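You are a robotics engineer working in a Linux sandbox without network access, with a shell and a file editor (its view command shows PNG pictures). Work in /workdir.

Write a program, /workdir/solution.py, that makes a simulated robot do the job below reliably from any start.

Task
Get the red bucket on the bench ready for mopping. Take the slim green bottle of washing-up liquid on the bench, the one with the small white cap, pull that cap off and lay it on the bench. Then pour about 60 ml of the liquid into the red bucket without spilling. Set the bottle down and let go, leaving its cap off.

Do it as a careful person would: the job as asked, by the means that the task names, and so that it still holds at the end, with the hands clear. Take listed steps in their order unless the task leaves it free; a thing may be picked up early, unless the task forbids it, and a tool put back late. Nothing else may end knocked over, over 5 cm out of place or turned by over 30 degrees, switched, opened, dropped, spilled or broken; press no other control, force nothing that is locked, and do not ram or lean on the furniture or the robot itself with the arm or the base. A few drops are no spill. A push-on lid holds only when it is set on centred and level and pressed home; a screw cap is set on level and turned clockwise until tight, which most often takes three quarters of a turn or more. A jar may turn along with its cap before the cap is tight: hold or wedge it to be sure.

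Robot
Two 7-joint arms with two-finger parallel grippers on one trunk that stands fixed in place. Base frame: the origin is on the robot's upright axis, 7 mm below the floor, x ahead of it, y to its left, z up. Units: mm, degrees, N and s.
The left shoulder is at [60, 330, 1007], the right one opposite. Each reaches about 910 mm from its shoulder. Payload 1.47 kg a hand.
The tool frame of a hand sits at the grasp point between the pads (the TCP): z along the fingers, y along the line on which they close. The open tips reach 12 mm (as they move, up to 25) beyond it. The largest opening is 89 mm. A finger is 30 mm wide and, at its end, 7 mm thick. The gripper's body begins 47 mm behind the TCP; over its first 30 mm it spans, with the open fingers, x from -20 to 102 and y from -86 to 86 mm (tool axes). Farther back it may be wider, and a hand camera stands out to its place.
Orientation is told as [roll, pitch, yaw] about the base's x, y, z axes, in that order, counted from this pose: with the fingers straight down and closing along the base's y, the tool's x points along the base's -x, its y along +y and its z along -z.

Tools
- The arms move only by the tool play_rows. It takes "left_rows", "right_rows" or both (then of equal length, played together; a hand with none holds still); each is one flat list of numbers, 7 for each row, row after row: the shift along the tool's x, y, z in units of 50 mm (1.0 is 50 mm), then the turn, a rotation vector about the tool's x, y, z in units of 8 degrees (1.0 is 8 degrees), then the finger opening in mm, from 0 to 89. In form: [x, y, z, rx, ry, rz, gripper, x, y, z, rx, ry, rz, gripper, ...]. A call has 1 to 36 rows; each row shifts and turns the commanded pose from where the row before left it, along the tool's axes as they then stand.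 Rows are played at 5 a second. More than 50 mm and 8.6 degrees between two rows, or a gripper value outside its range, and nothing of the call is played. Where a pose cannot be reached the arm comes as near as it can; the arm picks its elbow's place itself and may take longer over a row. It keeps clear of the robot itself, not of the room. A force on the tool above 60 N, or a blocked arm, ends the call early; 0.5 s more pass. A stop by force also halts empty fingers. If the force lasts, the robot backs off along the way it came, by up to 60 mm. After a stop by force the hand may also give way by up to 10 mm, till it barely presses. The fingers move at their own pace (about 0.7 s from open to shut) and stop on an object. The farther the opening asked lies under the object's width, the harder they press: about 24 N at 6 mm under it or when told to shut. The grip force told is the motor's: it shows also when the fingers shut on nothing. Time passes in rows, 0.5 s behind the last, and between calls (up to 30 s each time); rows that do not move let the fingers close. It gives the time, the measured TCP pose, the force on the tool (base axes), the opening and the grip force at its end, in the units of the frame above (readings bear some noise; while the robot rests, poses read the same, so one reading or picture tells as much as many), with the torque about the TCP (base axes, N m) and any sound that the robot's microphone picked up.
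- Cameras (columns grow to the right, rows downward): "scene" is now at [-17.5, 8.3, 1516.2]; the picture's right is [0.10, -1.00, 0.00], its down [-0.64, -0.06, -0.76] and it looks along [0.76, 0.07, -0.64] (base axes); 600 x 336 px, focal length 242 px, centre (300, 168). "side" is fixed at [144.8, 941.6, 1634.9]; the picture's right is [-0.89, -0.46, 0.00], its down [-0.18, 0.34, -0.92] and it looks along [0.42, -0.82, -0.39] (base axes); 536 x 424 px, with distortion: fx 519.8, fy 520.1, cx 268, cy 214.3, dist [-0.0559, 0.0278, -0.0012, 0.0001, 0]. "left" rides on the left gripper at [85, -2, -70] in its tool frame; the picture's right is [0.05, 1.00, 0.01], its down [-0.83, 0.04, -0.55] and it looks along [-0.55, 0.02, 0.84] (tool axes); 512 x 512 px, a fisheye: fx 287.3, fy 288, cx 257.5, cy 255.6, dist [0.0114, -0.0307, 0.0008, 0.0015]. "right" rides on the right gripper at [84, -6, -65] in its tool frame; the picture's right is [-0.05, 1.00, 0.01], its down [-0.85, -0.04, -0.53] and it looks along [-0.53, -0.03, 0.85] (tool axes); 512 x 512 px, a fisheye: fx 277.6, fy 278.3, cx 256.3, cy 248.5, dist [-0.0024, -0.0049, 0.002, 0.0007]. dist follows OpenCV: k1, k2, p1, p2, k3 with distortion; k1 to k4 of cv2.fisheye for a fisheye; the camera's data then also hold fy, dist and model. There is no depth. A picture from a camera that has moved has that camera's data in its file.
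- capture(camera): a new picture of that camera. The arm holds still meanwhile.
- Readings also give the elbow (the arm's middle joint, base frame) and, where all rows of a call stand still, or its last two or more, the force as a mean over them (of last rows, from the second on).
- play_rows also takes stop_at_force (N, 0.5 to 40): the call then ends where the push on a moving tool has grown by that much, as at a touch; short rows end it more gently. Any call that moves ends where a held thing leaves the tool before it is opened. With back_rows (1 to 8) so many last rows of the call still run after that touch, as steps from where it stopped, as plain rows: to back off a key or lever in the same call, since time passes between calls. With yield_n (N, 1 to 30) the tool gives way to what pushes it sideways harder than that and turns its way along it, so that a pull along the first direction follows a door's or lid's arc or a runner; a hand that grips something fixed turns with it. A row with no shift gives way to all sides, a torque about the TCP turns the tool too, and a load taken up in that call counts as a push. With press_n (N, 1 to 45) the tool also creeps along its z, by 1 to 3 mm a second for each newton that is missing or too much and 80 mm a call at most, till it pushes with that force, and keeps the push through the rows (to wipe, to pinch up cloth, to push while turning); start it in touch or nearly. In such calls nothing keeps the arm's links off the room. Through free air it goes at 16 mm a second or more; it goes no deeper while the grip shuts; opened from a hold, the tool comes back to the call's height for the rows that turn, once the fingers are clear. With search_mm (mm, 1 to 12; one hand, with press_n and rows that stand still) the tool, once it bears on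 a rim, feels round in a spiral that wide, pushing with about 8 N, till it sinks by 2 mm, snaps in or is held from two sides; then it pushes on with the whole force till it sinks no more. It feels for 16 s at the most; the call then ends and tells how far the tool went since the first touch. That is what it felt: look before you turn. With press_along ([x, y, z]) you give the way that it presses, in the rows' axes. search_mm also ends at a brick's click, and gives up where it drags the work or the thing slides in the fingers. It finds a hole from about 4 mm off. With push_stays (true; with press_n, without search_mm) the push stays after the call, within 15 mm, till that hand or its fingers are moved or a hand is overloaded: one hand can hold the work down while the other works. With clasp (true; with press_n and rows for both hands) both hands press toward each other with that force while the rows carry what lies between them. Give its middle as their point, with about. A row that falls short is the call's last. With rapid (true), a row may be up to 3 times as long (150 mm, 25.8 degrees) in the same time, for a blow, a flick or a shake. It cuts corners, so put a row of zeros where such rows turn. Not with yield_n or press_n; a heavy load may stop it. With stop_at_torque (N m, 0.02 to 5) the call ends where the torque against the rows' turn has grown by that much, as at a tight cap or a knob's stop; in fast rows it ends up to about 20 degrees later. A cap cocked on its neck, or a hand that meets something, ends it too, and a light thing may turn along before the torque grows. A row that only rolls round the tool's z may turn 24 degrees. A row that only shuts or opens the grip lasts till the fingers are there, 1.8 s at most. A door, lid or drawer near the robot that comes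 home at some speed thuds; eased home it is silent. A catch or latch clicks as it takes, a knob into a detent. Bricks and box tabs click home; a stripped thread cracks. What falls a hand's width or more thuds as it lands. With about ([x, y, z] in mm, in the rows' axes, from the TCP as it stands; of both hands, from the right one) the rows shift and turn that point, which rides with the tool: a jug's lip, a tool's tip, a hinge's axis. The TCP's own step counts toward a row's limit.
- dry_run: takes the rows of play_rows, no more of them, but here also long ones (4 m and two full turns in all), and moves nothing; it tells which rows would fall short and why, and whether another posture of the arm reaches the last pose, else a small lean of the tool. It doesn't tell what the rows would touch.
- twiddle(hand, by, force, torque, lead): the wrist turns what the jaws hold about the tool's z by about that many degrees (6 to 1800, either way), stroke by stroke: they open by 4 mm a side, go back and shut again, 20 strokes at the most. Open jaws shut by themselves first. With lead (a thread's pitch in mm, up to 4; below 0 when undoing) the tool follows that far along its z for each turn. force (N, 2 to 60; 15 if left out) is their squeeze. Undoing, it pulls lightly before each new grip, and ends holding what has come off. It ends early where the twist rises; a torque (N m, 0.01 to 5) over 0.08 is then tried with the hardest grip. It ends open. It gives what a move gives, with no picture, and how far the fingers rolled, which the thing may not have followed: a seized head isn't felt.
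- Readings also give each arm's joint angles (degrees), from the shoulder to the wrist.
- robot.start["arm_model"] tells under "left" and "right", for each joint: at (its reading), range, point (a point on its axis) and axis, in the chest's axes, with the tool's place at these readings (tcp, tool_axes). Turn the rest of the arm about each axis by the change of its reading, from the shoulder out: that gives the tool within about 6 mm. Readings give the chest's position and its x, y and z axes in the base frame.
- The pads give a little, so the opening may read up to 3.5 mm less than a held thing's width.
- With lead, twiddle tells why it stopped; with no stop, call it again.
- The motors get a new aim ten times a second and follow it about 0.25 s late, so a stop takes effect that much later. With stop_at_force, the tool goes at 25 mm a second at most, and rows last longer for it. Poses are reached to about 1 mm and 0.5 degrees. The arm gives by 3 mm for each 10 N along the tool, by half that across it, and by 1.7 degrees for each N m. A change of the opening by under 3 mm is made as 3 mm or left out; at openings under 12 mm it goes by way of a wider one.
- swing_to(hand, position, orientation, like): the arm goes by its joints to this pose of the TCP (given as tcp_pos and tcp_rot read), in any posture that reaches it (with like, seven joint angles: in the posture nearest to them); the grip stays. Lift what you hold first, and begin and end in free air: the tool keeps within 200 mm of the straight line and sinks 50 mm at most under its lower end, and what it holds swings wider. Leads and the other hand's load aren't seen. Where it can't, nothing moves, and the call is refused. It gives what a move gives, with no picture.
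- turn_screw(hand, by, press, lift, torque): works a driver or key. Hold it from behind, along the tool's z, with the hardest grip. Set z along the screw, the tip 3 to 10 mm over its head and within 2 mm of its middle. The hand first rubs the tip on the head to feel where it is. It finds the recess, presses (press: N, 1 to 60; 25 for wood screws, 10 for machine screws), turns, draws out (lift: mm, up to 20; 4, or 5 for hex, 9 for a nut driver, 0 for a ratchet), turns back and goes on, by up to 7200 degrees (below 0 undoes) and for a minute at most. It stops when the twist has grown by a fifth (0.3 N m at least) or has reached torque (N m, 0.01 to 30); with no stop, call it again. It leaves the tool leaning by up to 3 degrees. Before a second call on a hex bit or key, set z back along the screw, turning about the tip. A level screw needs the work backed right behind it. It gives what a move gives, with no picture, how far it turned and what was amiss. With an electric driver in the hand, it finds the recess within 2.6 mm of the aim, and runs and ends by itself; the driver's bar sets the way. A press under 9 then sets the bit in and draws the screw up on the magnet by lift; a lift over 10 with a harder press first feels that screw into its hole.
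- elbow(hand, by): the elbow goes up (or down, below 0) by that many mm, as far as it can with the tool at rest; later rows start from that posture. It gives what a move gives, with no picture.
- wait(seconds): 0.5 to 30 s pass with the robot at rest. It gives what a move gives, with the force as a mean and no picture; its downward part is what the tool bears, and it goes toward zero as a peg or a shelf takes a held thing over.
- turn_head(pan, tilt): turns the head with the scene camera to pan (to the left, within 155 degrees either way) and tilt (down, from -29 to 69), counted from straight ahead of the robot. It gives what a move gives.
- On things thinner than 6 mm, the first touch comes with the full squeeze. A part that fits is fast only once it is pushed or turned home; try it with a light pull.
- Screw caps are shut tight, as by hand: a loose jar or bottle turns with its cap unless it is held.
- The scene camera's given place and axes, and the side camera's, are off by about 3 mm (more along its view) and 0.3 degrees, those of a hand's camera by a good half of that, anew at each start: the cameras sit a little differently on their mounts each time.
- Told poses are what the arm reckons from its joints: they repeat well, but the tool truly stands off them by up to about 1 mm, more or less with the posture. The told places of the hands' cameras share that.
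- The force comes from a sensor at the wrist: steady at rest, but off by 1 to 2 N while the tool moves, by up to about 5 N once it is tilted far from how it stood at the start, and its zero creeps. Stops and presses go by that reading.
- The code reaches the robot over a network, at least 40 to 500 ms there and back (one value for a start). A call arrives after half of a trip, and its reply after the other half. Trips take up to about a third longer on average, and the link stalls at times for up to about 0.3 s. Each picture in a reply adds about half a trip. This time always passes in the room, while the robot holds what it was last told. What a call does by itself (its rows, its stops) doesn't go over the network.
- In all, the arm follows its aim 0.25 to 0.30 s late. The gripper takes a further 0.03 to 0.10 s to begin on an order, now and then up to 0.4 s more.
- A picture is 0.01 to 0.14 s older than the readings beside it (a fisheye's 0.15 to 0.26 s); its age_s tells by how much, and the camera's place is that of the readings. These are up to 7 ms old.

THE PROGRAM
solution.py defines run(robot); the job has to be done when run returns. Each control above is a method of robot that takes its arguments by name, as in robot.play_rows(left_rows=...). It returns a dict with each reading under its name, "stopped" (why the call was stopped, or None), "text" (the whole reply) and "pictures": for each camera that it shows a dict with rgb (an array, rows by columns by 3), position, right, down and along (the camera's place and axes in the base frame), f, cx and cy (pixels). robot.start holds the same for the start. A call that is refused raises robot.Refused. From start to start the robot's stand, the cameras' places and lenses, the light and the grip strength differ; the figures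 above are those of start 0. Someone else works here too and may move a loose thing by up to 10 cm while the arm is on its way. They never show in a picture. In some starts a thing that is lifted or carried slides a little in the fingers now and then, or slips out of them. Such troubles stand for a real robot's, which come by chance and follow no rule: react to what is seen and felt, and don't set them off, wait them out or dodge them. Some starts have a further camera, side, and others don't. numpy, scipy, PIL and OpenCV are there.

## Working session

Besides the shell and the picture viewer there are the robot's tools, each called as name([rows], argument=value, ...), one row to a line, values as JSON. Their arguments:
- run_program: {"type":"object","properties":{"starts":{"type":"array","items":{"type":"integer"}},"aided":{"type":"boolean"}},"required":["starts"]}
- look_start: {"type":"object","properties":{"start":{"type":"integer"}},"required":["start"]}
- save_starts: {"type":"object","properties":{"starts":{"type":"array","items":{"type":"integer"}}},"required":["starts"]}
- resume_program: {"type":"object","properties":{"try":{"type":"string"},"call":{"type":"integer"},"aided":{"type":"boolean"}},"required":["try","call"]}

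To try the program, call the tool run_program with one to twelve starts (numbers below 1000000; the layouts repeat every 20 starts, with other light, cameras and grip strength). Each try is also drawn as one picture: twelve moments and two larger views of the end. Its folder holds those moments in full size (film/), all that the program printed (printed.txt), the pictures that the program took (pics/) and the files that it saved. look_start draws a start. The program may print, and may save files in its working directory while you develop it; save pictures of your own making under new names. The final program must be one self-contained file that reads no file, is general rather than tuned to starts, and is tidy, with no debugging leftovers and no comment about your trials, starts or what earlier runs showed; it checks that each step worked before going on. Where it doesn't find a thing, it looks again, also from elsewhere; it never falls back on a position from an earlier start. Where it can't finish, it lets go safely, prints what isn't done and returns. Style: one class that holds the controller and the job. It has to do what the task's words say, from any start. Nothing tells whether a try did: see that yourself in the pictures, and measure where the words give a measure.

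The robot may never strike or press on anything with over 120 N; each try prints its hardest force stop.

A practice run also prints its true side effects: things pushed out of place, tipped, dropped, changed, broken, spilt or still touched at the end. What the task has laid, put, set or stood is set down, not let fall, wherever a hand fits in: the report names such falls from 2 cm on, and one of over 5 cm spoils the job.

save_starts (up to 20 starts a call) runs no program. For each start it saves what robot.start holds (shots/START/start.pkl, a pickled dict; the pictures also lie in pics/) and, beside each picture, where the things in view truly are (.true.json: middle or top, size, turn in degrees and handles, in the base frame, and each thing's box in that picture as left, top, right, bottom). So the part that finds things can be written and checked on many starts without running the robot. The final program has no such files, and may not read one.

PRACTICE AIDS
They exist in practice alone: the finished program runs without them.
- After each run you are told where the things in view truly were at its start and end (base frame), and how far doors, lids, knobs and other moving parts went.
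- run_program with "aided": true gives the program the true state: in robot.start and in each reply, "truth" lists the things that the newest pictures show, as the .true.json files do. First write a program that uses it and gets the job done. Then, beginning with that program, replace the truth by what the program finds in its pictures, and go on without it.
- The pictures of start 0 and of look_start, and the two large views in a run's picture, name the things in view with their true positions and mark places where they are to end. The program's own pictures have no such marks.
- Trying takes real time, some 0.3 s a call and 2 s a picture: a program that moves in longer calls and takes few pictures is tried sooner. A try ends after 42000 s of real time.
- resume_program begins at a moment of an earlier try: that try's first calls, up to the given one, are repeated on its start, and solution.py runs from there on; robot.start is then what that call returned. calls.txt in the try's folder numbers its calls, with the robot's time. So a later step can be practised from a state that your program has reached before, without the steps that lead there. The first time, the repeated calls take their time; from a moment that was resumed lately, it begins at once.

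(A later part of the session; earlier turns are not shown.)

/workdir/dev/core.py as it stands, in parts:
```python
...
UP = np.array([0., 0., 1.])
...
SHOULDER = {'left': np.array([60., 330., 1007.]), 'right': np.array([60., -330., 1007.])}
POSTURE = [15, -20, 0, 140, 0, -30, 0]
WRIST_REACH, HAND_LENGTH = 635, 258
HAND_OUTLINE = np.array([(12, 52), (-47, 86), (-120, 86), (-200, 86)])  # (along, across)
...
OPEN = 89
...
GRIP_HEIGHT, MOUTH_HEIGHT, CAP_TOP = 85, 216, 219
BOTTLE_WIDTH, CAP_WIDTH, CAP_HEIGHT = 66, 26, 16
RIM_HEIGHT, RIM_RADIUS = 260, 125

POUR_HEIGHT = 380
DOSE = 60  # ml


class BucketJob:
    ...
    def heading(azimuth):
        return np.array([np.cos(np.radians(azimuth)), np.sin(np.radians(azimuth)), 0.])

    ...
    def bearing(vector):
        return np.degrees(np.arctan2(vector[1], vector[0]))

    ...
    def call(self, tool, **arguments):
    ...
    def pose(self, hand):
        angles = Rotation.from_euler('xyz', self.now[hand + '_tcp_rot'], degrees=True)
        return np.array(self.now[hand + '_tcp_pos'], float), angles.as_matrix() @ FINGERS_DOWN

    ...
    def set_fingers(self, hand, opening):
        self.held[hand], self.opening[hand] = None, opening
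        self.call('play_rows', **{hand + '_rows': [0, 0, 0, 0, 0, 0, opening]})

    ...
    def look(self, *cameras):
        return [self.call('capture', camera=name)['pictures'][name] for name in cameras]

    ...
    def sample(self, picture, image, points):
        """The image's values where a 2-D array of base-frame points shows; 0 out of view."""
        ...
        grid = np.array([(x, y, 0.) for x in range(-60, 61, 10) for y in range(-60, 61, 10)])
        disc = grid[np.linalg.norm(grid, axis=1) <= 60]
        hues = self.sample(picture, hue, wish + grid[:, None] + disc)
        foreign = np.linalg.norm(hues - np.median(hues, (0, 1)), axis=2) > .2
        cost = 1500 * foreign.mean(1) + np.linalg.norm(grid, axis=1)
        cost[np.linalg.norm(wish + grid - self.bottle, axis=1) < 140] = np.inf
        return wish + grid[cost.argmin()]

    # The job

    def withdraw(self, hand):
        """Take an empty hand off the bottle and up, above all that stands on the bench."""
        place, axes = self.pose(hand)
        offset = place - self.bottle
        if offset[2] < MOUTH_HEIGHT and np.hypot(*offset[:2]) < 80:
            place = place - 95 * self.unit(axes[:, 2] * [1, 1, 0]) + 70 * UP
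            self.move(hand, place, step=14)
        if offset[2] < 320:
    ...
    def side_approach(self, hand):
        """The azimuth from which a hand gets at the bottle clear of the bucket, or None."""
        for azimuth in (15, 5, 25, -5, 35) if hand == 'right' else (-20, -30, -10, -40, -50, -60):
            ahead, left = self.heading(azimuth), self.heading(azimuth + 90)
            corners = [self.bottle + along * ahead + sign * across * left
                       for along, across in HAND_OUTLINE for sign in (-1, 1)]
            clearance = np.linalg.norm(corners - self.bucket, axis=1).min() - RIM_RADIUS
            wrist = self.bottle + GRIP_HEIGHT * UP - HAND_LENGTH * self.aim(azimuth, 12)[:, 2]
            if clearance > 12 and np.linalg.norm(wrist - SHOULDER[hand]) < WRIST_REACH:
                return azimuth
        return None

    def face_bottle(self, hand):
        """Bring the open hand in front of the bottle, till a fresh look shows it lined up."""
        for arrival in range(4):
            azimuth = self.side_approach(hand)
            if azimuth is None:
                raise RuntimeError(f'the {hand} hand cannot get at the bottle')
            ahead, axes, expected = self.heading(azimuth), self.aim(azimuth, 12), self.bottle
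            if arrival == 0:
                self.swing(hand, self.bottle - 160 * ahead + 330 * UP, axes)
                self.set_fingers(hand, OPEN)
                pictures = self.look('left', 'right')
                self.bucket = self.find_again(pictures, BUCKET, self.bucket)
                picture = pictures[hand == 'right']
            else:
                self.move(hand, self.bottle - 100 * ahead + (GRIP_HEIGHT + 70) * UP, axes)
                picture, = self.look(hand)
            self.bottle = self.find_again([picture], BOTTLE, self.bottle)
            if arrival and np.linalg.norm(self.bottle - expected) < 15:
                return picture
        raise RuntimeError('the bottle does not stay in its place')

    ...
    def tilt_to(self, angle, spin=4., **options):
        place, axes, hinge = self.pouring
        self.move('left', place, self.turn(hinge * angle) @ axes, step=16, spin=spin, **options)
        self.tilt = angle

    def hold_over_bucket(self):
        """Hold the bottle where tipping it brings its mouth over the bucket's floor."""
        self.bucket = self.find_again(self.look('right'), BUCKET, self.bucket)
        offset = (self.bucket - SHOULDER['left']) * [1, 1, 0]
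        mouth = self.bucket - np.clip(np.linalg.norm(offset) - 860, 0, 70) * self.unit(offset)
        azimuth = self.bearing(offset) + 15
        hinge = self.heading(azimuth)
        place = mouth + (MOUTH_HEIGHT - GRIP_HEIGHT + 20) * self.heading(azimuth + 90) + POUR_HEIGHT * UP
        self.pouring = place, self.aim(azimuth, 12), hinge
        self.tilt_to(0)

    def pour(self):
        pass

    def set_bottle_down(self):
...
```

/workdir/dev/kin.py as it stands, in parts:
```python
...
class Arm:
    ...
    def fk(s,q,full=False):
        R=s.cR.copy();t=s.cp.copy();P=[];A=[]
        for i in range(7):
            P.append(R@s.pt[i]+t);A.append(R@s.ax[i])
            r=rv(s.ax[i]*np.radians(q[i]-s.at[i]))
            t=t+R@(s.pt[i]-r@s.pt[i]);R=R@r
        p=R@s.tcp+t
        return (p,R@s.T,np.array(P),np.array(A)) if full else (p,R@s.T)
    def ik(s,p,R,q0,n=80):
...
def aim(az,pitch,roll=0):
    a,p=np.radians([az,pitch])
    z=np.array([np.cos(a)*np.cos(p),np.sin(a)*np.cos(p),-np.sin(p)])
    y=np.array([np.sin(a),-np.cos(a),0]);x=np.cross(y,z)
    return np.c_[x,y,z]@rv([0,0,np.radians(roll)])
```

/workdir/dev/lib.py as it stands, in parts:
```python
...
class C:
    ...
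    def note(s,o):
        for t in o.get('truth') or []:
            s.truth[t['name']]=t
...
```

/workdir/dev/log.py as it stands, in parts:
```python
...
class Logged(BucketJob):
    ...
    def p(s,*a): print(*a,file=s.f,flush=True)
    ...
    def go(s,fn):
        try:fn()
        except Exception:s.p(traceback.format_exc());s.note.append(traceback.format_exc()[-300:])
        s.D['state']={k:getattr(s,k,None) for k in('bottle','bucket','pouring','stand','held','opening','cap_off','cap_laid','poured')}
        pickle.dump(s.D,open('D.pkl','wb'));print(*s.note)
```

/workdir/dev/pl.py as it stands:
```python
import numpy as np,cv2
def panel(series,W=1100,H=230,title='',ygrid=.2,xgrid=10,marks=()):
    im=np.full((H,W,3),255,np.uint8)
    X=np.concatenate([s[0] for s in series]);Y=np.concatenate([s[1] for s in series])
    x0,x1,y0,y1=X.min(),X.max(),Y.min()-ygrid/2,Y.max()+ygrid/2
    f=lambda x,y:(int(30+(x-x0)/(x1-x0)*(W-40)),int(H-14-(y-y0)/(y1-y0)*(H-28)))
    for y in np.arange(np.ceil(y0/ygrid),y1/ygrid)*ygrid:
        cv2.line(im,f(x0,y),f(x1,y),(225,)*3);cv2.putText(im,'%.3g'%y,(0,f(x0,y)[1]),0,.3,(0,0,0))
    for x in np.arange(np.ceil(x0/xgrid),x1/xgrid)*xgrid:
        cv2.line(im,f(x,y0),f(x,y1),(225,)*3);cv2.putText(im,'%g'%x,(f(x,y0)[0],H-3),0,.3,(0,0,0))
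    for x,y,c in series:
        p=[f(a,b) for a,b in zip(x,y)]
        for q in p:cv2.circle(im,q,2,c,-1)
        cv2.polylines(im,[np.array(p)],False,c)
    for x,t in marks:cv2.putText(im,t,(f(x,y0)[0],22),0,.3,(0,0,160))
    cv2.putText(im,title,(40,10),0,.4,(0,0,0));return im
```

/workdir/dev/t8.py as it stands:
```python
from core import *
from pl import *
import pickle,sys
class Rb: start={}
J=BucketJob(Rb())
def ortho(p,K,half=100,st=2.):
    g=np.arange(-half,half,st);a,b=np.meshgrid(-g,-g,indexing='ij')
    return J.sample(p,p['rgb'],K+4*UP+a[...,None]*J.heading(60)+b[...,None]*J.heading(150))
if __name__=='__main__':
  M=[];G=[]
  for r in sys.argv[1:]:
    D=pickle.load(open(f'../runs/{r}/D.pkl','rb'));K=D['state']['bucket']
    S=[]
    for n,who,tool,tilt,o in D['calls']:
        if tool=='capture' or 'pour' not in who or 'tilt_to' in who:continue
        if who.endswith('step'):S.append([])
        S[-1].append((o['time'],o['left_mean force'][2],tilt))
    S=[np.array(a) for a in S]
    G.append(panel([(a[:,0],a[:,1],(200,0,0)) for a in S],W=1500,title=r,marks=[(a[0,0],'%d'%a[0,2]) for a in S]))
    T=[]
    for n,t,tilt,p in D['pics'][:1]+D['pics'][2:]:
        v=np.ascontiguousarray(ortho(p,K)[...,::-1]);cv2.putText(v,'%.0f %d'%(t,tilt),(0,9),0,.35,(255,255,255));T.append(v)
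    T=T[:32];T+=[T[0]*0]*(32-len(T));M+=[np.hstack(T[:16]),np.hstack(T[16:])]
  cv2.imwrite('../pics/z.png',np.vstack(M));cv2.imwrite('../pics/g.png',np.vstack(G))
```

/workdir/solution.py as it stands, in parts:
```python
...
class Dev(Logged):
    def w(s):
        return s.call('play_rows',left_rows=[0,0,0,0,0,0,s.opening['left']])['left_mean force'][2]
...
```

View /workdir/pics/z.png

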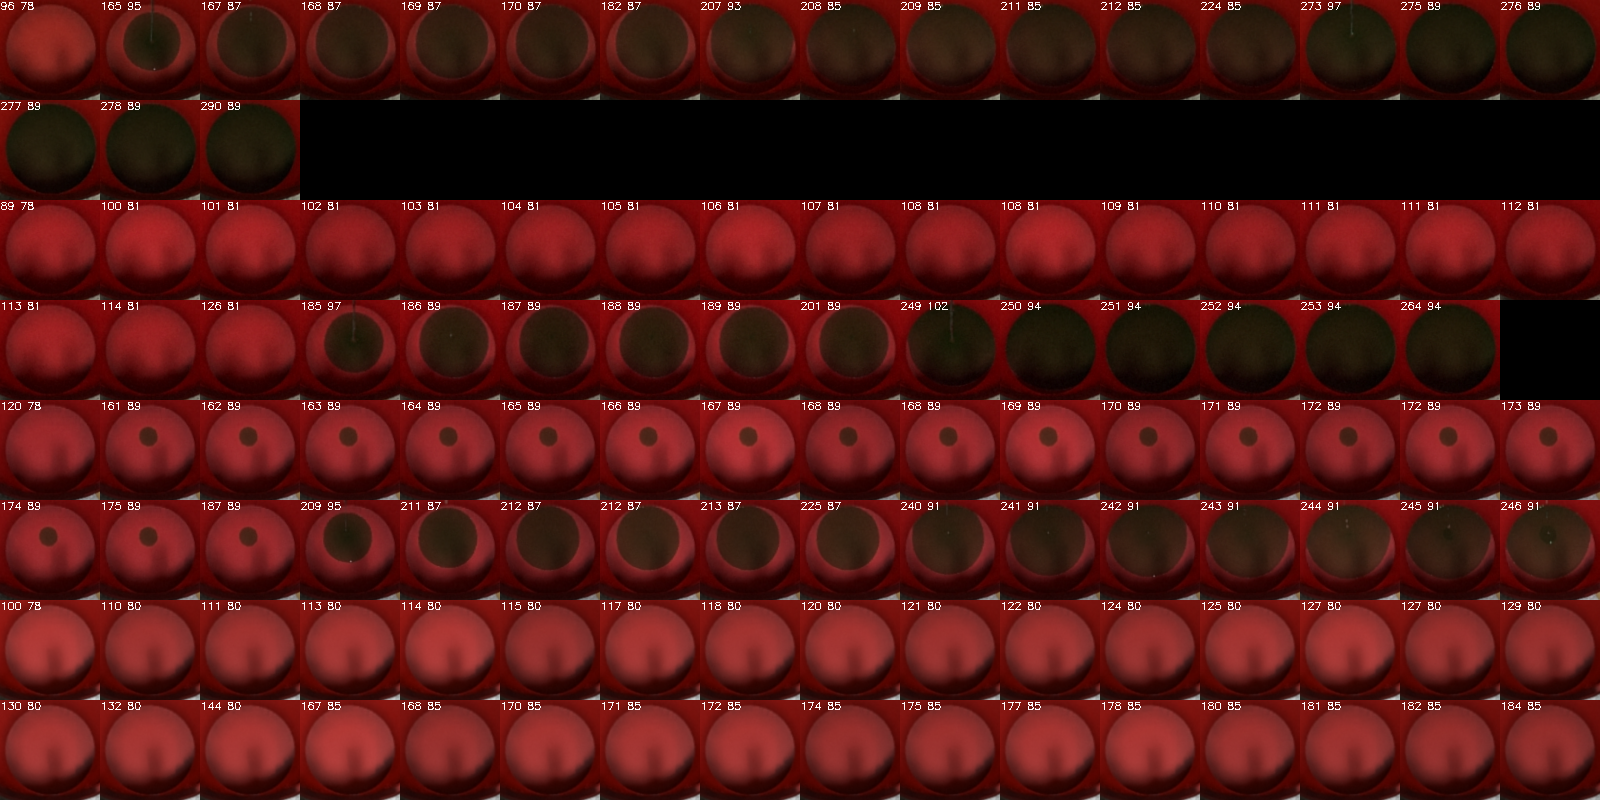

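View /workdir/pics/g.png

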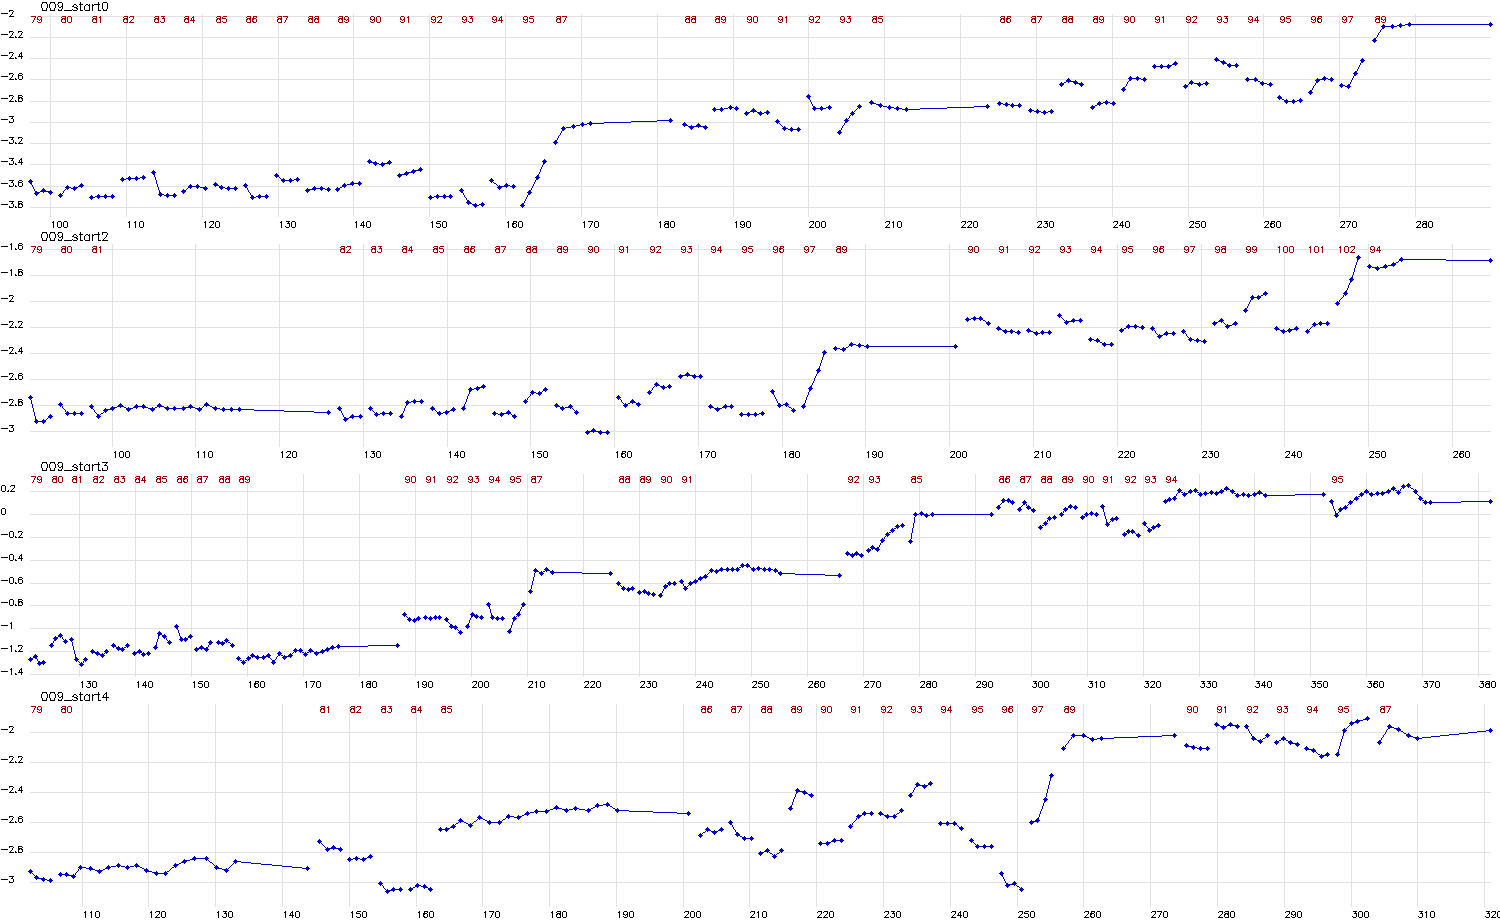

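```bash
cd /workdir/dev; cat > t9.py <<'EOF'
from kin import *
np.set_printoptions(precision=0,suppress=True,linewidth=170)
st=pickle.load(open('../shots/0/start.pkl','rb'))
A=Arm(st,'right');print(A.rng.T, np.round(A.ax[0],2).tolist(),A.fk(A.at,True)[2][:2])
def sol(p,R,q0):
    q,e=A.ik(np.array(p,float),R,q0,200);P=A.fk(q,True)[2];return q,round(e),P[3],P[5]
for B in [(675,213),(740,130),(700,20),(720,290),(800,150)]:
  for az in [15,30]:
    print(B,az,*sol([*B,905],aim(az,12),[23,69,40,78,32,-60,-53])[:2],'|',*sol([*B,905],aim(az,12),[23,50,40,90,-140,40,120]))
for q0 in [[26,-49,-9,159,-140,20,130],[26,-49,-9,159,-90,20,80]]:
  print(*sol([470,-230,1200],aim(20,14),q0))
  print(*sol([520,170,1150],aim(20,12),q0))
  print(*sol([680,-230,1240],aim(60,20),q0))
EOF
python3 t9.py; grep -h -E "watch_bucket|hold_over_bucket/tilt|pour/tilt" ../runs/009*/log.txt | cut -c1-140
```

```text
[[-175. -116. -175.   -3. -175.  -95. -175.]
 [ 175.  118.  175.  181.  175.  178.  175.]] [0.0, 0.0, 1.0] [[  60. -330. 1007.]
 [  60. -330. 1007.]]
(675, 213) 15 [ 58.  86. -10.  24.  94. -37. -73.] 9 | [  24.   59.   36.   75. -137.   51.  121.] 0 [ 296. -189. 1123.] [467.  90. 995.]
(675, 213) 30 [ 31.  73.  40.  65.  27. -46. -56.] 0 | [  18.   58.   38.   76. -154.   35.  128.] 0 [ 308. -218. 1127.] [ 504.   46. 1002.]
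(740, 130) 15 [ 33.  78.  37.  50.  40. -48. -64.] 0 | [  15.   57.   35.   76. -144.   42.  126.] 0 [ 313. -232. 1130.] [ 532.   10. 1000.]
(740, 130) 30 [ 18.  70.  40.  74.  15. -42. -48.] 0 | [   8.   59.   38.   73. -165.   26.  135.] 0 [ 325. -258. 1123.] [ 567.  -32. 1009.]
(700, 20) 15 [ 10.  61.  41.  97.  24. -63. -45.] 0 | [   2.   40.   35.  104. -154.   45.  142.] 0 [ 280. -292. 1204.] [ 491.  -85. 1015.]
(700, 20) 30 [ -2.  59.  43. 106.   3. -53. -37.] 0 | [ -28.   67.   68.  102. -172.   35.  116.] 8 [ 327. -417. 1106.] [ 531. -157.  989.]
(720, 290) 15 [ 55.  94. -76.  18.   0.  22.  81.] 14 | [  32.   96.   94.   33. -172.   50.   84.] 12 [ 281. -132.  978.] [497. 143. 950.]
(720, 290) 30 [ 48.  94. -65.  17.   0.   3.  68.] 5 | [  29.   99.  102.   29. -172.   28.   73.] 6 [ 290. -144.  970.] [539. 101. 935.]
(800, 150) 15 [ 57.  99. -85.  41.  66.   2.  26.] 0 | [  21.   73.   35.   46. -138.   32.  111.] 0 [ 324. -198. 1049.] [591.  21. 983.]
(800, 150) 30 [ 32.  85.  30.  33.  29. -21. -56.] 0 | [  19.   79.   35.   32. -150.    8.  116.] 0 [ 329. -203. 1020.] [631. -26. 989.]
[  23.  -40.  -20.  135. -139.  -13.  124.] 0 [ -71. -405. 1264.] [ 276. -368. 1301.]
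[  36.    9.   18.  104. -104.   36.  112.] 0 [ 126. -261. 1289.] [ 323.   23. 1229.]
[ 169.  -55. -172.   11. -115.  -80.  118.] 44 [ 326. -375. 1134.] [ 601. -431. 1344.]
[ 36. -50. -31. 150. -79.   0.  55.] 0 [ -82. -465. 1230.] [ 256. -374. 1217.]
[  39.    9.   16.  104. -104.   35.  112.] 0 [ 124. -260. 1289.] [ 323.   23. 1229.]
[ -2.  44. -31.  39. -89. -84. 103.] 24 [ 294. -367. 1188.] [ 605. -460. 1322.]
36 68.6 watch_bucket/move r [ 683.  -236.9 1245.3] [0.1 0.2 0. ] 88.9 [-62  75 115  90 -42  50 -30]  
49 90.8 hold_over_bucket/tilt_to/move l [ 785.4    7.5 1205.1] [ 0.1  0.3 -3.6] 64.4 [ 38  31 -18  82   5 -10   5]  
50 95.5 pour/tilt_to/move l [ 784.9    7.1 1205.9] [ 0.3  0.4 -3.6] 64.4 [ 67  50 -71  83 -14 -14 -19]  
36 63.3 watch_bucket/move r [ 664.7 -266.1 1233.4] [ 0.6 -0.2 -0.6] 88.9 [-79  47 100  97  11  43 -63]  
49 84.1 hold_over_bucket/tilt_to/move l [ 777.1  -29.4 1194.1] [ 0.   0.1 -2.6] 65.2 [ 43  34 -17  77  34  -8 -24]  
50 88.8 pour/tilt_to/move l [ 777.4  -29.8 1193.7] [ 0.3  0.1 -2.8] 65.2 [ 67  51 -62  81  12 -15 -46]  
55 94.5 watch_bucket/move r [ 700.3 -131.8 1241.8] [ 0.4 -0.1  0.1] 88.8 [-55  54  98  90 -18  33 -39]  
68 115.0 hold_over_bucket/tilt_to/move l [ 787.3  114.2 1200.5] [ 2.9 -1.6 -1.2] 65.5 [ 36  24 -30  91 -31 -14  41]  
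69 119.7 pour/tilt_to/move l [ 787.1  115.3 1200.3] [ 3.2 -0.8 -1.3] 65.2 [ 67  57 -92  88 -45 -24  24]  
36 71.4 watch_bucket/move r [ 673.4 -159.  1231.1] [-0.1  0.7 -0.1] 88.8 [-64  58 104  99 -20  32 -38]  
49 95.1 hold_over_bucket/tilt_to/move l [ 768.5   82.8 1190.3] [ 0.6 -0.4 -2.4] 64.3 [ 40  23 -28  97 -13 -16  22]  
50 99.9 pour/tilt_to/move l [ 768.3   82.4 1190.1] [ 0.3 -0.5 -2.4] 64.3 [ 73  52 -84  96 -22 -23  -6]  
```

```bash
cd /workdir/dev; cat > t10.py <<'EOF'
from t8 import *
np.set_printoptions(precision=2,suppress=True,linewidth=190)
def floor(p,K):
    g=np.arange(-100,101,1.);a,b=np.meshgrid(-g,-g,indexing='ij')
    im=cv2.GaussianBlur(np.float32(p['rgb']),(0,0),.8)
    return J.sample(p,im,K+6*UP+a[...,None]*J.heading(60)+b[...,None]*J.heading(150)),np.hypot(a,b)
M=[]
for r,ix in [('009_start0',[2,7,13]),('009_start2',[5,20,25]),('009_start3',[5,20,25]),('009_start4',[5,38,43])]:
    D=pickle.load(open(f'../runs/{r}/D.pkl','rb'));K=D['state']['bucket']
    F0,rr=floor(D['pics'][0][3],K);row=[]
    for i in ix:
        F,_=floor(D['pics'][i][3],K)
        c=lambda F:(F[...,0]-F[...,1])/(F[...,0]+F[...,1]+2)
        print(r,i,F0[70:80,95:105].mean((0,1)),F[70:80,95:105].mean((0,1)),F0[172:178,120:130].mean((0,1)),F[172:178,120:130].mean((0,1)))
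        row+=[np.clip(200*c(F)/c(F0),0,255),np.clip(200*(F[...,0]-F[...,1])/(F0[...,0]-F0[...,1]),0,255)]
    M.append(np.hstack(row))
cv2.imwrite('../pics/z.png',np.vstack(M))
EOF
python3 t10.py 2>&1 | grep -v -i warn
```

```text
009_start0 2 [146.38  40.68  31.92] [31.57 30.86 15.5 ] [37.21  1.05  0.32] [33.56  0.97  0.16]
009_start0 7 [146.38  40.68  31.92] [45.04 30.86 14.4 ] [37.21  1.05  0.32] [35.8   0.35  0.2 ]
009_start0 13 [146.38  40.68  31.92] [43.74 27.98 13.58] [37.21  1.05  0.32] [33.76  1.63  1.66]
009_start2 5 [160.63  33.72  35.19] [153.57  32.49  33.41] [40.13  0.47  0.55] [37.16  0.27  0.49]
009_start2 20 [160.63  33.72  35.19] [31.01 25.76  9.73] [40.13  0.47  0.55] [38.15  0.59  0.43]
009_start2 25 [160.63  33.72  35.19] [38.45 27.54 10.48] [40.13  0.47  0.55] [40.65  0.75  0.28]
009_start3 5 [152.02  39.71  41.8 ] [67.83 33.89 22.31] [40.55  1.08  0.76] [39.97  1.31  0.77]
009_start3 20 [152.02  39.71  41.8 ] [29.09 24.65  9.65] [40.55  1.08  0.76] [36.49  1.35  0.77]
009_start3 25 [152.02  39.71  41.8 ] [50.9  32.62 17.98] [40.55  1.08  0.76] [42.58  1.96  1.56]
009_start4 5 [172.25  55.3   52.39] [170.98  55.08  51.92] [45.7   4.5   1.26] [45.77  4.59  1.23]
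009_start4 38 [172.25  55.3   52.39] [44.07 36.9  17.65] [45.7   4.5   1.26] [45.37  4.92  1.59]
009_start4 43 [172.25  55.3   52.39] [42.98 30.1  13.63] [45.7   4.5   1.26] [36.94  3.13  0.95]
```

View /workdir/pics/z.png

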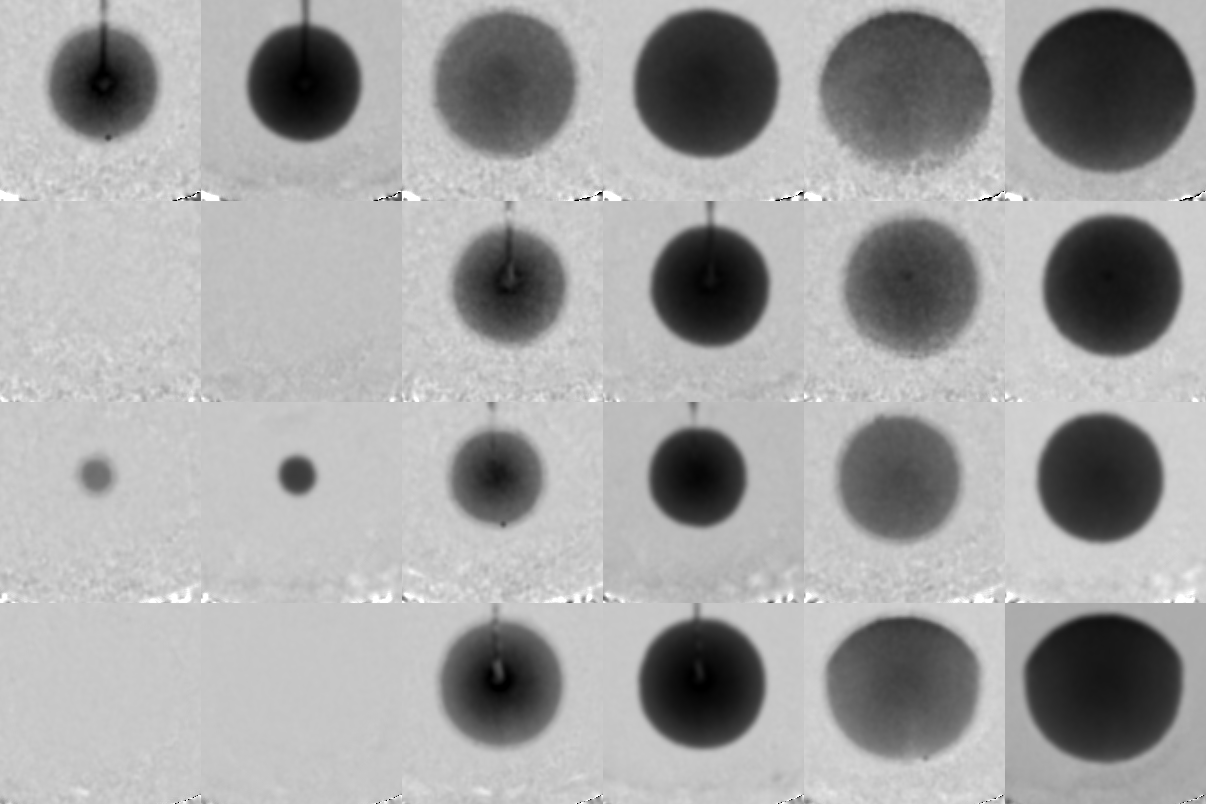

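```bash
cd /workdir/dev; python3 - <<'EOF'
s=open('core.py').read()
s=s.replace("WRIST_REACH, HAND_LENGTH = 635, 258","WRIST_REACH, WRIST_OFFSET, HAND_LENGTH = 635, 76, 247")
a=s.index("        for azimuth in (15, 5, 25");b=s.index("    def face_bottle")
s=s[:a]+'''        for azimuth in (15, 25, 35, 5, 45) if hand == 'right' else (-20, -30, -10, -40, -50, -60):
            ahead, left = self.heading(azimuth), self.heading(azimuth + 90)
            corners = [self.bottle + along * ahead + sign * across * left
                       for along, across in HAND_OUTLINE for sign in (-1, 1)]
            clearance = np.linalg.norm(corners - self.bucket, axis=1).min() - RIM_RADIUS
            x, y, z = (self.bottle + GRIP_HEIGHT * UP - SHOULDER[hand]) @ self.aim(azimuth, 12)
            if clearance > 12 and np.hypot(z - HAND_LENGTH, np.hypot(x, y) + WRIST_OFFSET) < WRIST_REACH:
                return azimuth
        return None

'''+s[b:]
s=s.replace('''    # The job
''','''    def floor_redness(self, picture):
        """A map of the bucket's floor and the foot of its wall, one cell per square mm."""
        image = cv2.GaussianBlur(np.asarray(picture['rgb'], np.float32), (0, 0), .8)
        redness = np.maximum(image[..., 0] - image[..., 1], 1)
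        return self.sample(picture, redness, self.bucket + FLOOR_GRID)

    def puddle_volume(self, picture, dry):
        """The thick liquid settles to an even depth, so its darker patch tells the ml."""
        radius = np.linalg.norm(FLOOR_GRID[..., :2], axis=2)
        ratio = self.floor_redness(picture) / dry
        ratio /= np.median(ratio[radius > 95])
        wet = np.uint8((ratio < .6) & (radius < 92))
        wet = cv2.morphologyEx(wet, cv2.MORPH_OPEN, np.ones((7, 7), np.uint8))
        return wet.sum() * PUDDLE_DEPTH / 1000

    # The job
''')
s=s.replace("DOSE = 60  # ml","DOSE = 60  # ml\nPUDDLE_DEPTH = 3.8  # mm\nFULL_FLOW = 20  # ml/s")
s=s.replace("RIM_HEIGHT, RIM_RADIUS = 260, 125","RIM_RADIUS = 125\nFLOOR_GRID = np.dstack([*np.mgrid[-100:101, -100:101], np.full((201, 201), 6.)])")
s=s.replace('''    def pour(self):
        pass
''','''    def dip(self, advance, seconds):
        """Tip the bottle on for a moment and come back, in one call; then let the liquid settle."""
        hinge = self.pouring[2] @ self.pose('left')[1]
        turns = [(DIP + advance) / 2] * 2 + [0] * round(5 * seconds) + [-DIP / 2] * 2 + [0] * 12
        rows = [[0, 0, 0, *hinge * turn / 8, self.opening['left']] for turn in turns]
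        stopped = self.call('play_rows', left_rows=np.ravel(rows).tolist())['stopped']
        self.tilt += advance
        if stopped:
            raise RuntimeError(f'the left arm was stopped: {stopped}')

    def pour(self):
        dry = self.floor_redness(*self.look('right'))
        self.tilt_to(60)
        advance = 0
        while self.poured < DOSE - 3:
            if self.tilt > 115:
                raise RuntimeError('no more liquid comes')
            seconds = np.clip((DOSE - self.poured) / FULL_FLOW - .3, .2, 2)
            self.dip(advance, seconds)
            before, self.poured = self.poured, self.puddle_volume(*self.look('right'), dry)
            flow = (self.poured - before) / (seconds + .3)
            advance = np.interp(flow, [1, 6, 14], [2, .5, -1])
''').replace("POUR_HEIGHT = 380","POUR_HEIGHT = 380\nDIP = 10")
s=s.replace("azimuth = self.bearing(offset) + 15","azimuth = self.bearing(offset) + np.interp(np.linalg.norm(offset), [900, 1000], [15, 40])")
s=s.replace("MOUTH_HEIGHT - GRIP_HEIGHT + 20","MOUTH_HEIGHT - GRIP_HEIGHT + 10")
open('core.py','w').write(s)
EOF
cat > tail2.py <<'EOF'
CYCLES=40
class Dev(Logged):
    def weigh(s):
        """practice only: weigh the standing bottle by many lift/release cycles"""
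        if not CYCLES:return
        up=UP@s.pose('left')[1]*7/50;g=BOTTLE_WIDTH-14;F=[]
        row=lambda v,g:[*map(float,v),0,0,0,g]
        def rd(g):
            o=s.robot.play_rows(left_rows=row(0*up,g));F.append([*o['left_mean force'],*o['left_wrist_torque'],o['left_width']])
        rd(74)
        for i in range(CYCLES):
            s.robot.play_rows(left_rows=row(0*up,g)*2+row(up/2,g)*2);rd(g)
            s.robot.play_rows(left_rows=row(-up/2,g)*2+row(0*up,g)*2+row(0*up,74)*2+row(up/4,74)+row(0*up,74)+row(-up/4,74));rd(74)
        F=np.array(F);w=(F[0:-1:2,2]+F[2::2,2])/2-F[1::2,2];s.D.setdefault('weigh',[]).append(F)
        s.W.append(w.mean());s.note.append('W %.3f+-%.3f'%(w.mean(),np.hypot(np.diff(F[::2,2]).std(),np.diff(F[1::2,2]).std())/np.sqrt(2*CYCLES)))
        s.set_fingers('left',OPEN)
    def grip(s,h,w):
        if h=='left' and w>50 and not s.W:s.weigh()
        super().grip(h,w)
    def set_bottle_down(s):
        super().set_bottle_down()
        if s.poured>0 and CYCLES:s.weigh();s.note.append('weighed %.1f g'%((s.W[0]-s.W[-1])/.00981))
    def puddle_volume(s,*a):
        v=super().puddle_volume(*a)
        if v:s.note.append('%.0f:%.1f'%(s.tilt+DIP,v))
        return v
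    def floor_redness(s,p):
        r=super().floor_redness(p)
        if not hasattr(s,'dry0'):s.dry0=r
        return r
    def pour(s):
        s.keep=True;super().pour()
        s.tilt_to(60);s.call('wait',seconds=20);s.puddle_volume(*s.look('right'),s.dry0);s.keep=False
def run(robot):
    d=Dev(robot);d.W=[];d.go(d.run)
EOF
cat core.py log.py tail2.py > ../solution.py
```

```text
(no output)
```

run_program(starts=[0,3,12,13])

```text
start 0: the program ran to its end; ended at 754 s after 421 calls; force stops 0; side effects: none; picture: runs/010_start0/film.png
truly, at the start (base frame, mm): washing-up liquid middle [688.0, 131.0, 935.0], turned 5.0 degrees; bucket middle [734.0, -136.0, 957.0], turned 16.0 degrees
truly, at the end (base frame, mm): washing-up liquid middle [689.0, 129.0, 935.0], turned 5.0 degrees; bucket middle [734.0, -136.0, 957.0], turned 16.0 degrees; red bucket bail middle [707.0, -39.0, 970.0], turned to -0.0 degrees (shut 0.0, open 264.0); washing-up liquid cap middle [684.0, 290.0, 835.0], turned 5.0 degrees; scrubbing brush middle [812.0, 209.0, 869.0], turned 98.0 degrees; open washing powder sachet middle [839.0, 65.0, 834.0]; wooden spoon middle [806.0, -345.0, 835.0], turned 83.0 degrees
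truly, parts that move: red bucket bail turns from 0 (shut) to 264 (open) degrees: -0 at the start, -0 to -0 on the way, -0 at the end; top bench drawer slides from 0 (shut) to 475 (open) mm: 0 at the start, 0 to 0 on the way, 0 at the end; second bench drawer slides from 0 (shut) to 475 (open) mm: 0 at the start, 0 to 0 on the way, 0 at the end; spray bottle trigger turns from 0 (shut) to 20 (open) degrees: -0 at the start, -0 to -0 on the way, -0 at the end
W 3.521+-0.026 88:1.1 90:16.1 90:29.6 91:38.8 91:46.8 92:50.5 92:55.1 92:57.4 70:57.3 W 2.959+-0.024 weighed 57.3 g

start 3: the program ran to its end; ended at 729 s after 431 calls; force stops 0; side effects: none; picture: runs/010_start3/film.png
truly, at the start (base frame, mm): washing-up liquid middle [675.0, 213.0, 930.0], turned -8.0 degrees; bucket middle [754.0, -33.0, 952.0], turned 15.0 degrees
truly, at the end (base frame, mm): washing-up liquid middle [680.0, 210.0, 930.0], turned -11.0 degrees; bucket middle [754.0, -33.0, 952.0], turned 15.0 degrees; red bucket bail middle [727.0, 65.0, 965.0], turned to -0.0 degrees (shut 0.0, open 264.0); washing-up liquid cap middle [671.0, 372.0, 830.0], turned -16.0 degrees; scrubbing brush middle [836.0, 310.0, 864.0], turned 90.0 degrees; open washing powder sachet middle [842.0, 167.0, 830.0]; wooden spoon middle [799.0, -257.0, 830.0], turned 84.0 degrees
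truly, parts that move: red bucket bail turns from 0 (shut) to 264 (open) degrees: -0 at the start, -0 to -0 on the way, -0 at the end; top bench drawer slides from 0 (shut) to 475 (open) mm: 0 at the start, 0 to 0 on the way, 0 at the end; second bench drawer slides from 0 (shut) to 475 (open) mm: 0 at the start, 0 to 0 on the way, 0 at the end; spray bottle trigger turns from 0 (shut) to 20 (open) degrees: -0 at the start, -0 to -0 on the way, -0 at the end
W 3.169+-0.244 92:2.1 94:13.5 95:27.0 95:37.8 96:44.4 96:47.6 97:52.0 98:54.0 99:53.9 101:53.9 103:57.9 70:67.7 W 2.464+-0.196 weighed 71.9 g

start 12: the program ran to its end; ended at 758 s after 421 calls; force stops 0; side effects: none; picture: runs/010_start12/film.png
truly, at the start (base frame, mm): washing-up liquid middle [708.0, 143.0, 921.0], turned 17.0 degrees; bucket middle [738.0, -105.0, 943.0], turned 17.0 degrees
truly, at the end (base frame, mm): washing-up liquid middle [710.0, 138.0, 921.0], turned 10.0 degrees; bucket middle [738.0, -105.0, 943.0], turned 17.0 degrees; red bucket bail middle [709.0, -8.0, 956.0], turned to -0.0 degrees (shut 0.0, open 264.0); washing-up liquid cap middle [704.0, 300.0, 821.0], turned 17.0 degrees; scrubbing brush middle [802.0, 245.0, 855.0], turned 137.0 degrees; open washing powder sachet middle [850.0, 113.0, 821.0]
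truly, parts that move: red bucket bail turns from 0 (shut) to 264 (open) degrees: -0 at the start, -0 to -0 on the way, -0 at the end; top bench drawer slides from 0 (shut) to 475 (open) mm: 0 at the start, 0 to 0 on the way, 0 at the end; second bench drawer slides from 0 (shut) to 475 (open) mm: 0 at the start, 0 to 0 on the way, 0 at the end; spray bottle trigger turns from 0 (shut) to 20 (open) degrees: -0 at the start, -0 to -0 on the way, -0 at the end
W 3.474+-0.014 88:1.0 90:13.5 91:27.4 91:38.3 92:45.8 92:50.4 92:55.2 92:58.5 70:58.5 W 2.970+-0.016 weighed 51.4 g

start 13: the program ran to its end; ended at 723 s after 428 calls; force stops 0; side effects: dish liquid/cap tipped; picture: runs/010_start13/film.png
truly, at the start (base frame, mm): washing-up liquid middle [690.0, 50.0, 920.0], turned -12.0 degrees; bucket middle [697.0, -218.0, 942.0], turned 6.0 degrees
truly, at the end (base frame, mm): washing-up liquid middle [690.0, 47.0, 920.0], turned -19.0 degrees; bucket middle [697.0, -218.0, 942.0], turned 6.0 degrees; red bucket bail middle [687.0, -117.0, 955.0], turned to -0.0 degrees (shut 0.0, open 264.0); washing-up liquid cap middle [741.0, 183.0, 820.0], turned 160.0 degrees; scrubbing brush middle [846.0, 131.0, 854.0], turned 89.0 degrees; open washing powder sachet middle [849.0, -15.0, 820.0]; wooden spoon middle [744.0, -419.0, 820.0], turned 71.0 degrees
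truly, parts that move: red bucket bail turns from 0 (shut) to 264 (open) degrees: -0 at the start, -0 to -0 on the way, -0 at the end; top bench drawer slides from 0 (shut) to 475 (open) mm: 0 at the start, 0 to 0 on the way, 0 at the end; second bench drawer slides from 0 (shut) to 475 (open) mm: 0 at the start, 0 to 0 on the way, 0 at the end
Trouble: the left hand lost its hold.
W 1.918+-0.382 90:6.9 91:22.7 92:33.0 92:43.4 93:51.7 92:51.5 94:55.9 94:60.6 70:60.3 W 2.679+-0.124 weighed -77.6 g
```

```bash
cd /workdir/dev; sed -n 22,44p ../runs/010_start13/log.txt | cut -c1-190; python3 - <<'EOF'
from t8 import *
np.set_printoptions(precision=1,suppress=True,linewidth=250)
M=[]
for s in [0,3,12,13]:
    D=pickle.load(open(f'../runs/010_start{s}/D.pkl','rb'));K=D['state']['bucket']
    if s in(3,13):
      for F in D['weigh']:print(s,(F[0:-1:2,2]+F[2::2,2])/2-F[1::2,2])
    T=[]
    for n,t,tilt,p in D['pics'][:1]+D['pics'][-11:]:
        v=np.ascontiguousarray(ortho(p,K,110,1.8)[...,::-1]);cv2.putText(v,'%.0f %d'%(t,tilt),(0,9),0,.35,(255,255,255));T.append(v)
    M.append(np.hstack(T))
cv2.imwrite('../pics/z.png',np.vstack(M))
EOF
```

```text
17 22.9 uncap/look left
18 26.4 uncap/pull_cap/move l [ 697.1   44.  1122.5] [-0.1 -0.4  1.4] 0.0 [ 32  40 -22  42  19  82 -16]  
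19 27.8 uncap/pull_cap/move l [ 697.    45.  1077.4] [ 0.  -0.8  0.9] 0.0 [ 36  34 -22  59  18  71 -18]  
20 31.1 uncap/pull_cap/feel_down/move l [ 696.6   44.8 1059.2] [ 0.1 -0.3  1.6] 0.0 [ 37  34 -22  63  18  68 -18] stopped in row 14 (left hand): the force on the tool changed 
21 32.3 uncap/pull_cap/move l [ 688.    51.1 1068.7] [ 0.4 -0.5  1.1] 0.0 [ 37  31 -22  66  17  68 -18]  
22 33.5 uncap/pull_cap/set_fingers l [ 687.9   51.  1069.1] [ 0.4 -0.6  1.2] 50.0 [ 37  31 -22  66  17  68 -18]  
23 35.3 uncap/pull_cap/move l [ 688.2   50.5 1041.4] [ 0.5 -0.4  1.1] 50.0 [ 38  30 -22  71  17  63 -19]  
24 36.3 pull_cap/grip/grip/set_fingers l [ 688.1   50.4 1041.2] [ 0.6 -0.5  1.3] 25.6 [ 38  30 -22  71  17  63 -19]  
25 39.5 uncap/pull_cap/move l [ 688.8   50.7 1077.5] [ 0.5 -0.5  0.7] 25.6 [ 36  31 -21  64  17  69 -18]  ['heard: pop']
26 41.6 uncap/lay_cap/move l [ 681.9  204.4 1047.3] [ 0.5 -0.7  1. ] 25.6 [ 28  19 -23  86  18  61 -34]  
27 44.1 uncap/lay_cap/move l [682.3 205.1 867.9] [ 0.3 -0.7  1.1] 12.0 [ 27  29 -20 102  28  36 -44] stopped in row 8 (left hand): the held thing left the tool;  
28 45.5 let_go/set_fingers l [682.2 205.1 867.9] [ 0.4 -0.8  1. ] 88.3 [ 27  29 -20 102  28  36 -44]  
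29 48.7 let_go/withdraw/move l [ 681.7  204.7 1144. ] [ 0.1 -0.5  0.8] 88.3 [ 24  22 -22  66  17  78 -31]  
30 49.7 let_go/set_fingers r [687.6  46.8 899.2] [-2.6 -1.   0.8] 88.7 [-95 -82 107 107   2 -35  75]  
31 52.1 let_go/withdraw/move r [595.8  21.8 969.2] [-2.2 -1.2  1. ] 88.7 [-77 -68 100 131  -4 -39  71]  
32 54.3 let_go/withdraw/move r [ 596.4   22.3 1144. ] [-2.6 -1.4  0.9] 88.7 [-66 -41  84 124 -21 -21  60]  
33 57.1 survey/to_lookout/swing r [ 469.3 -230.  1199.5] [-2.4 -1.4  0.8] 88.7 [ 26 -49  -9 160  13  -8 -19]  
34 59.7 survey/to_lookout/swing l [ 469.4  230.3 1200.1] [ 2.2 -2.7  4. ] 88.3 [ 26 -49  -9 160  11  -7 -18]  
35 60.8 survey l [ 469.9  230.4 1200. ] [ 2.2 -2.9  4.1] 88.3 [ 26 -49  -9 159  11  -7 -18]  
36 60.8 survey/look left
37 60.8 survey/look right
38 60.8 survey/look scene
   found red [ 697.2 -217.7  814.6] [648.31, 0.9]
3 [ 3.5  3.4  3.5  3.5  3.5  3.6  3.6  3.5  3.5  3.7 -2.4  3.5  3.5  3.5  3.7  3.7  3.6 -0.5  3.5  3.7  3.4  3.6  3.4  3.7  3.6  3.5  3.6  3.8 -2.4  3.8  3.5  3.3  3.4  3.7  3.6  3.6  3.6  3.6  3.7  3.6]
3 [ 3.   2.9  2.8  2.6  2.8  2.9  2.8  2.7  2.7  2.6  3.   2.9  2.8  2.8  2.7  2.9 -2.   2.8  3.   2.8  2.7  2.8  2.9  2.9  2.9  2.8 -2.2  2.7  2.6  2.9 -0.3  2.8  2.7  2.8  2.7  2.7  2.7  2.6  2.6  2.8]
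13 [ 3.5  3.2  3.8 -1.9 -1.7  3.5 -2.2 -2.8  3.3  3.2  3.3  3.3 -2.6  3.7  3.3 -1.7  3.4  3.4  3.3  3.3 -1.7  3.  -2.4  3.4  3.3  3.3  3.4  3.3  3.4  3.4  3.3  3.3  3.  -2.2  3.3 -1.4  0.2  3.5  3.2  3.5]
13 [ 2.9  2.8  2.7  2.5  2.6  2.7  2.8  2.6  2.7  2.8  2.7  2.9  2.7  2.7  2.7  2.8  2.8  2.8  2.8  2.9  2.8  2.8  2.9  2.8  2.4  2.7  2.7  2.9  2.6  3.   3.1  2.6  2.8  3.   3.2  2.8 -1.9  3.   3.   2.9]
```

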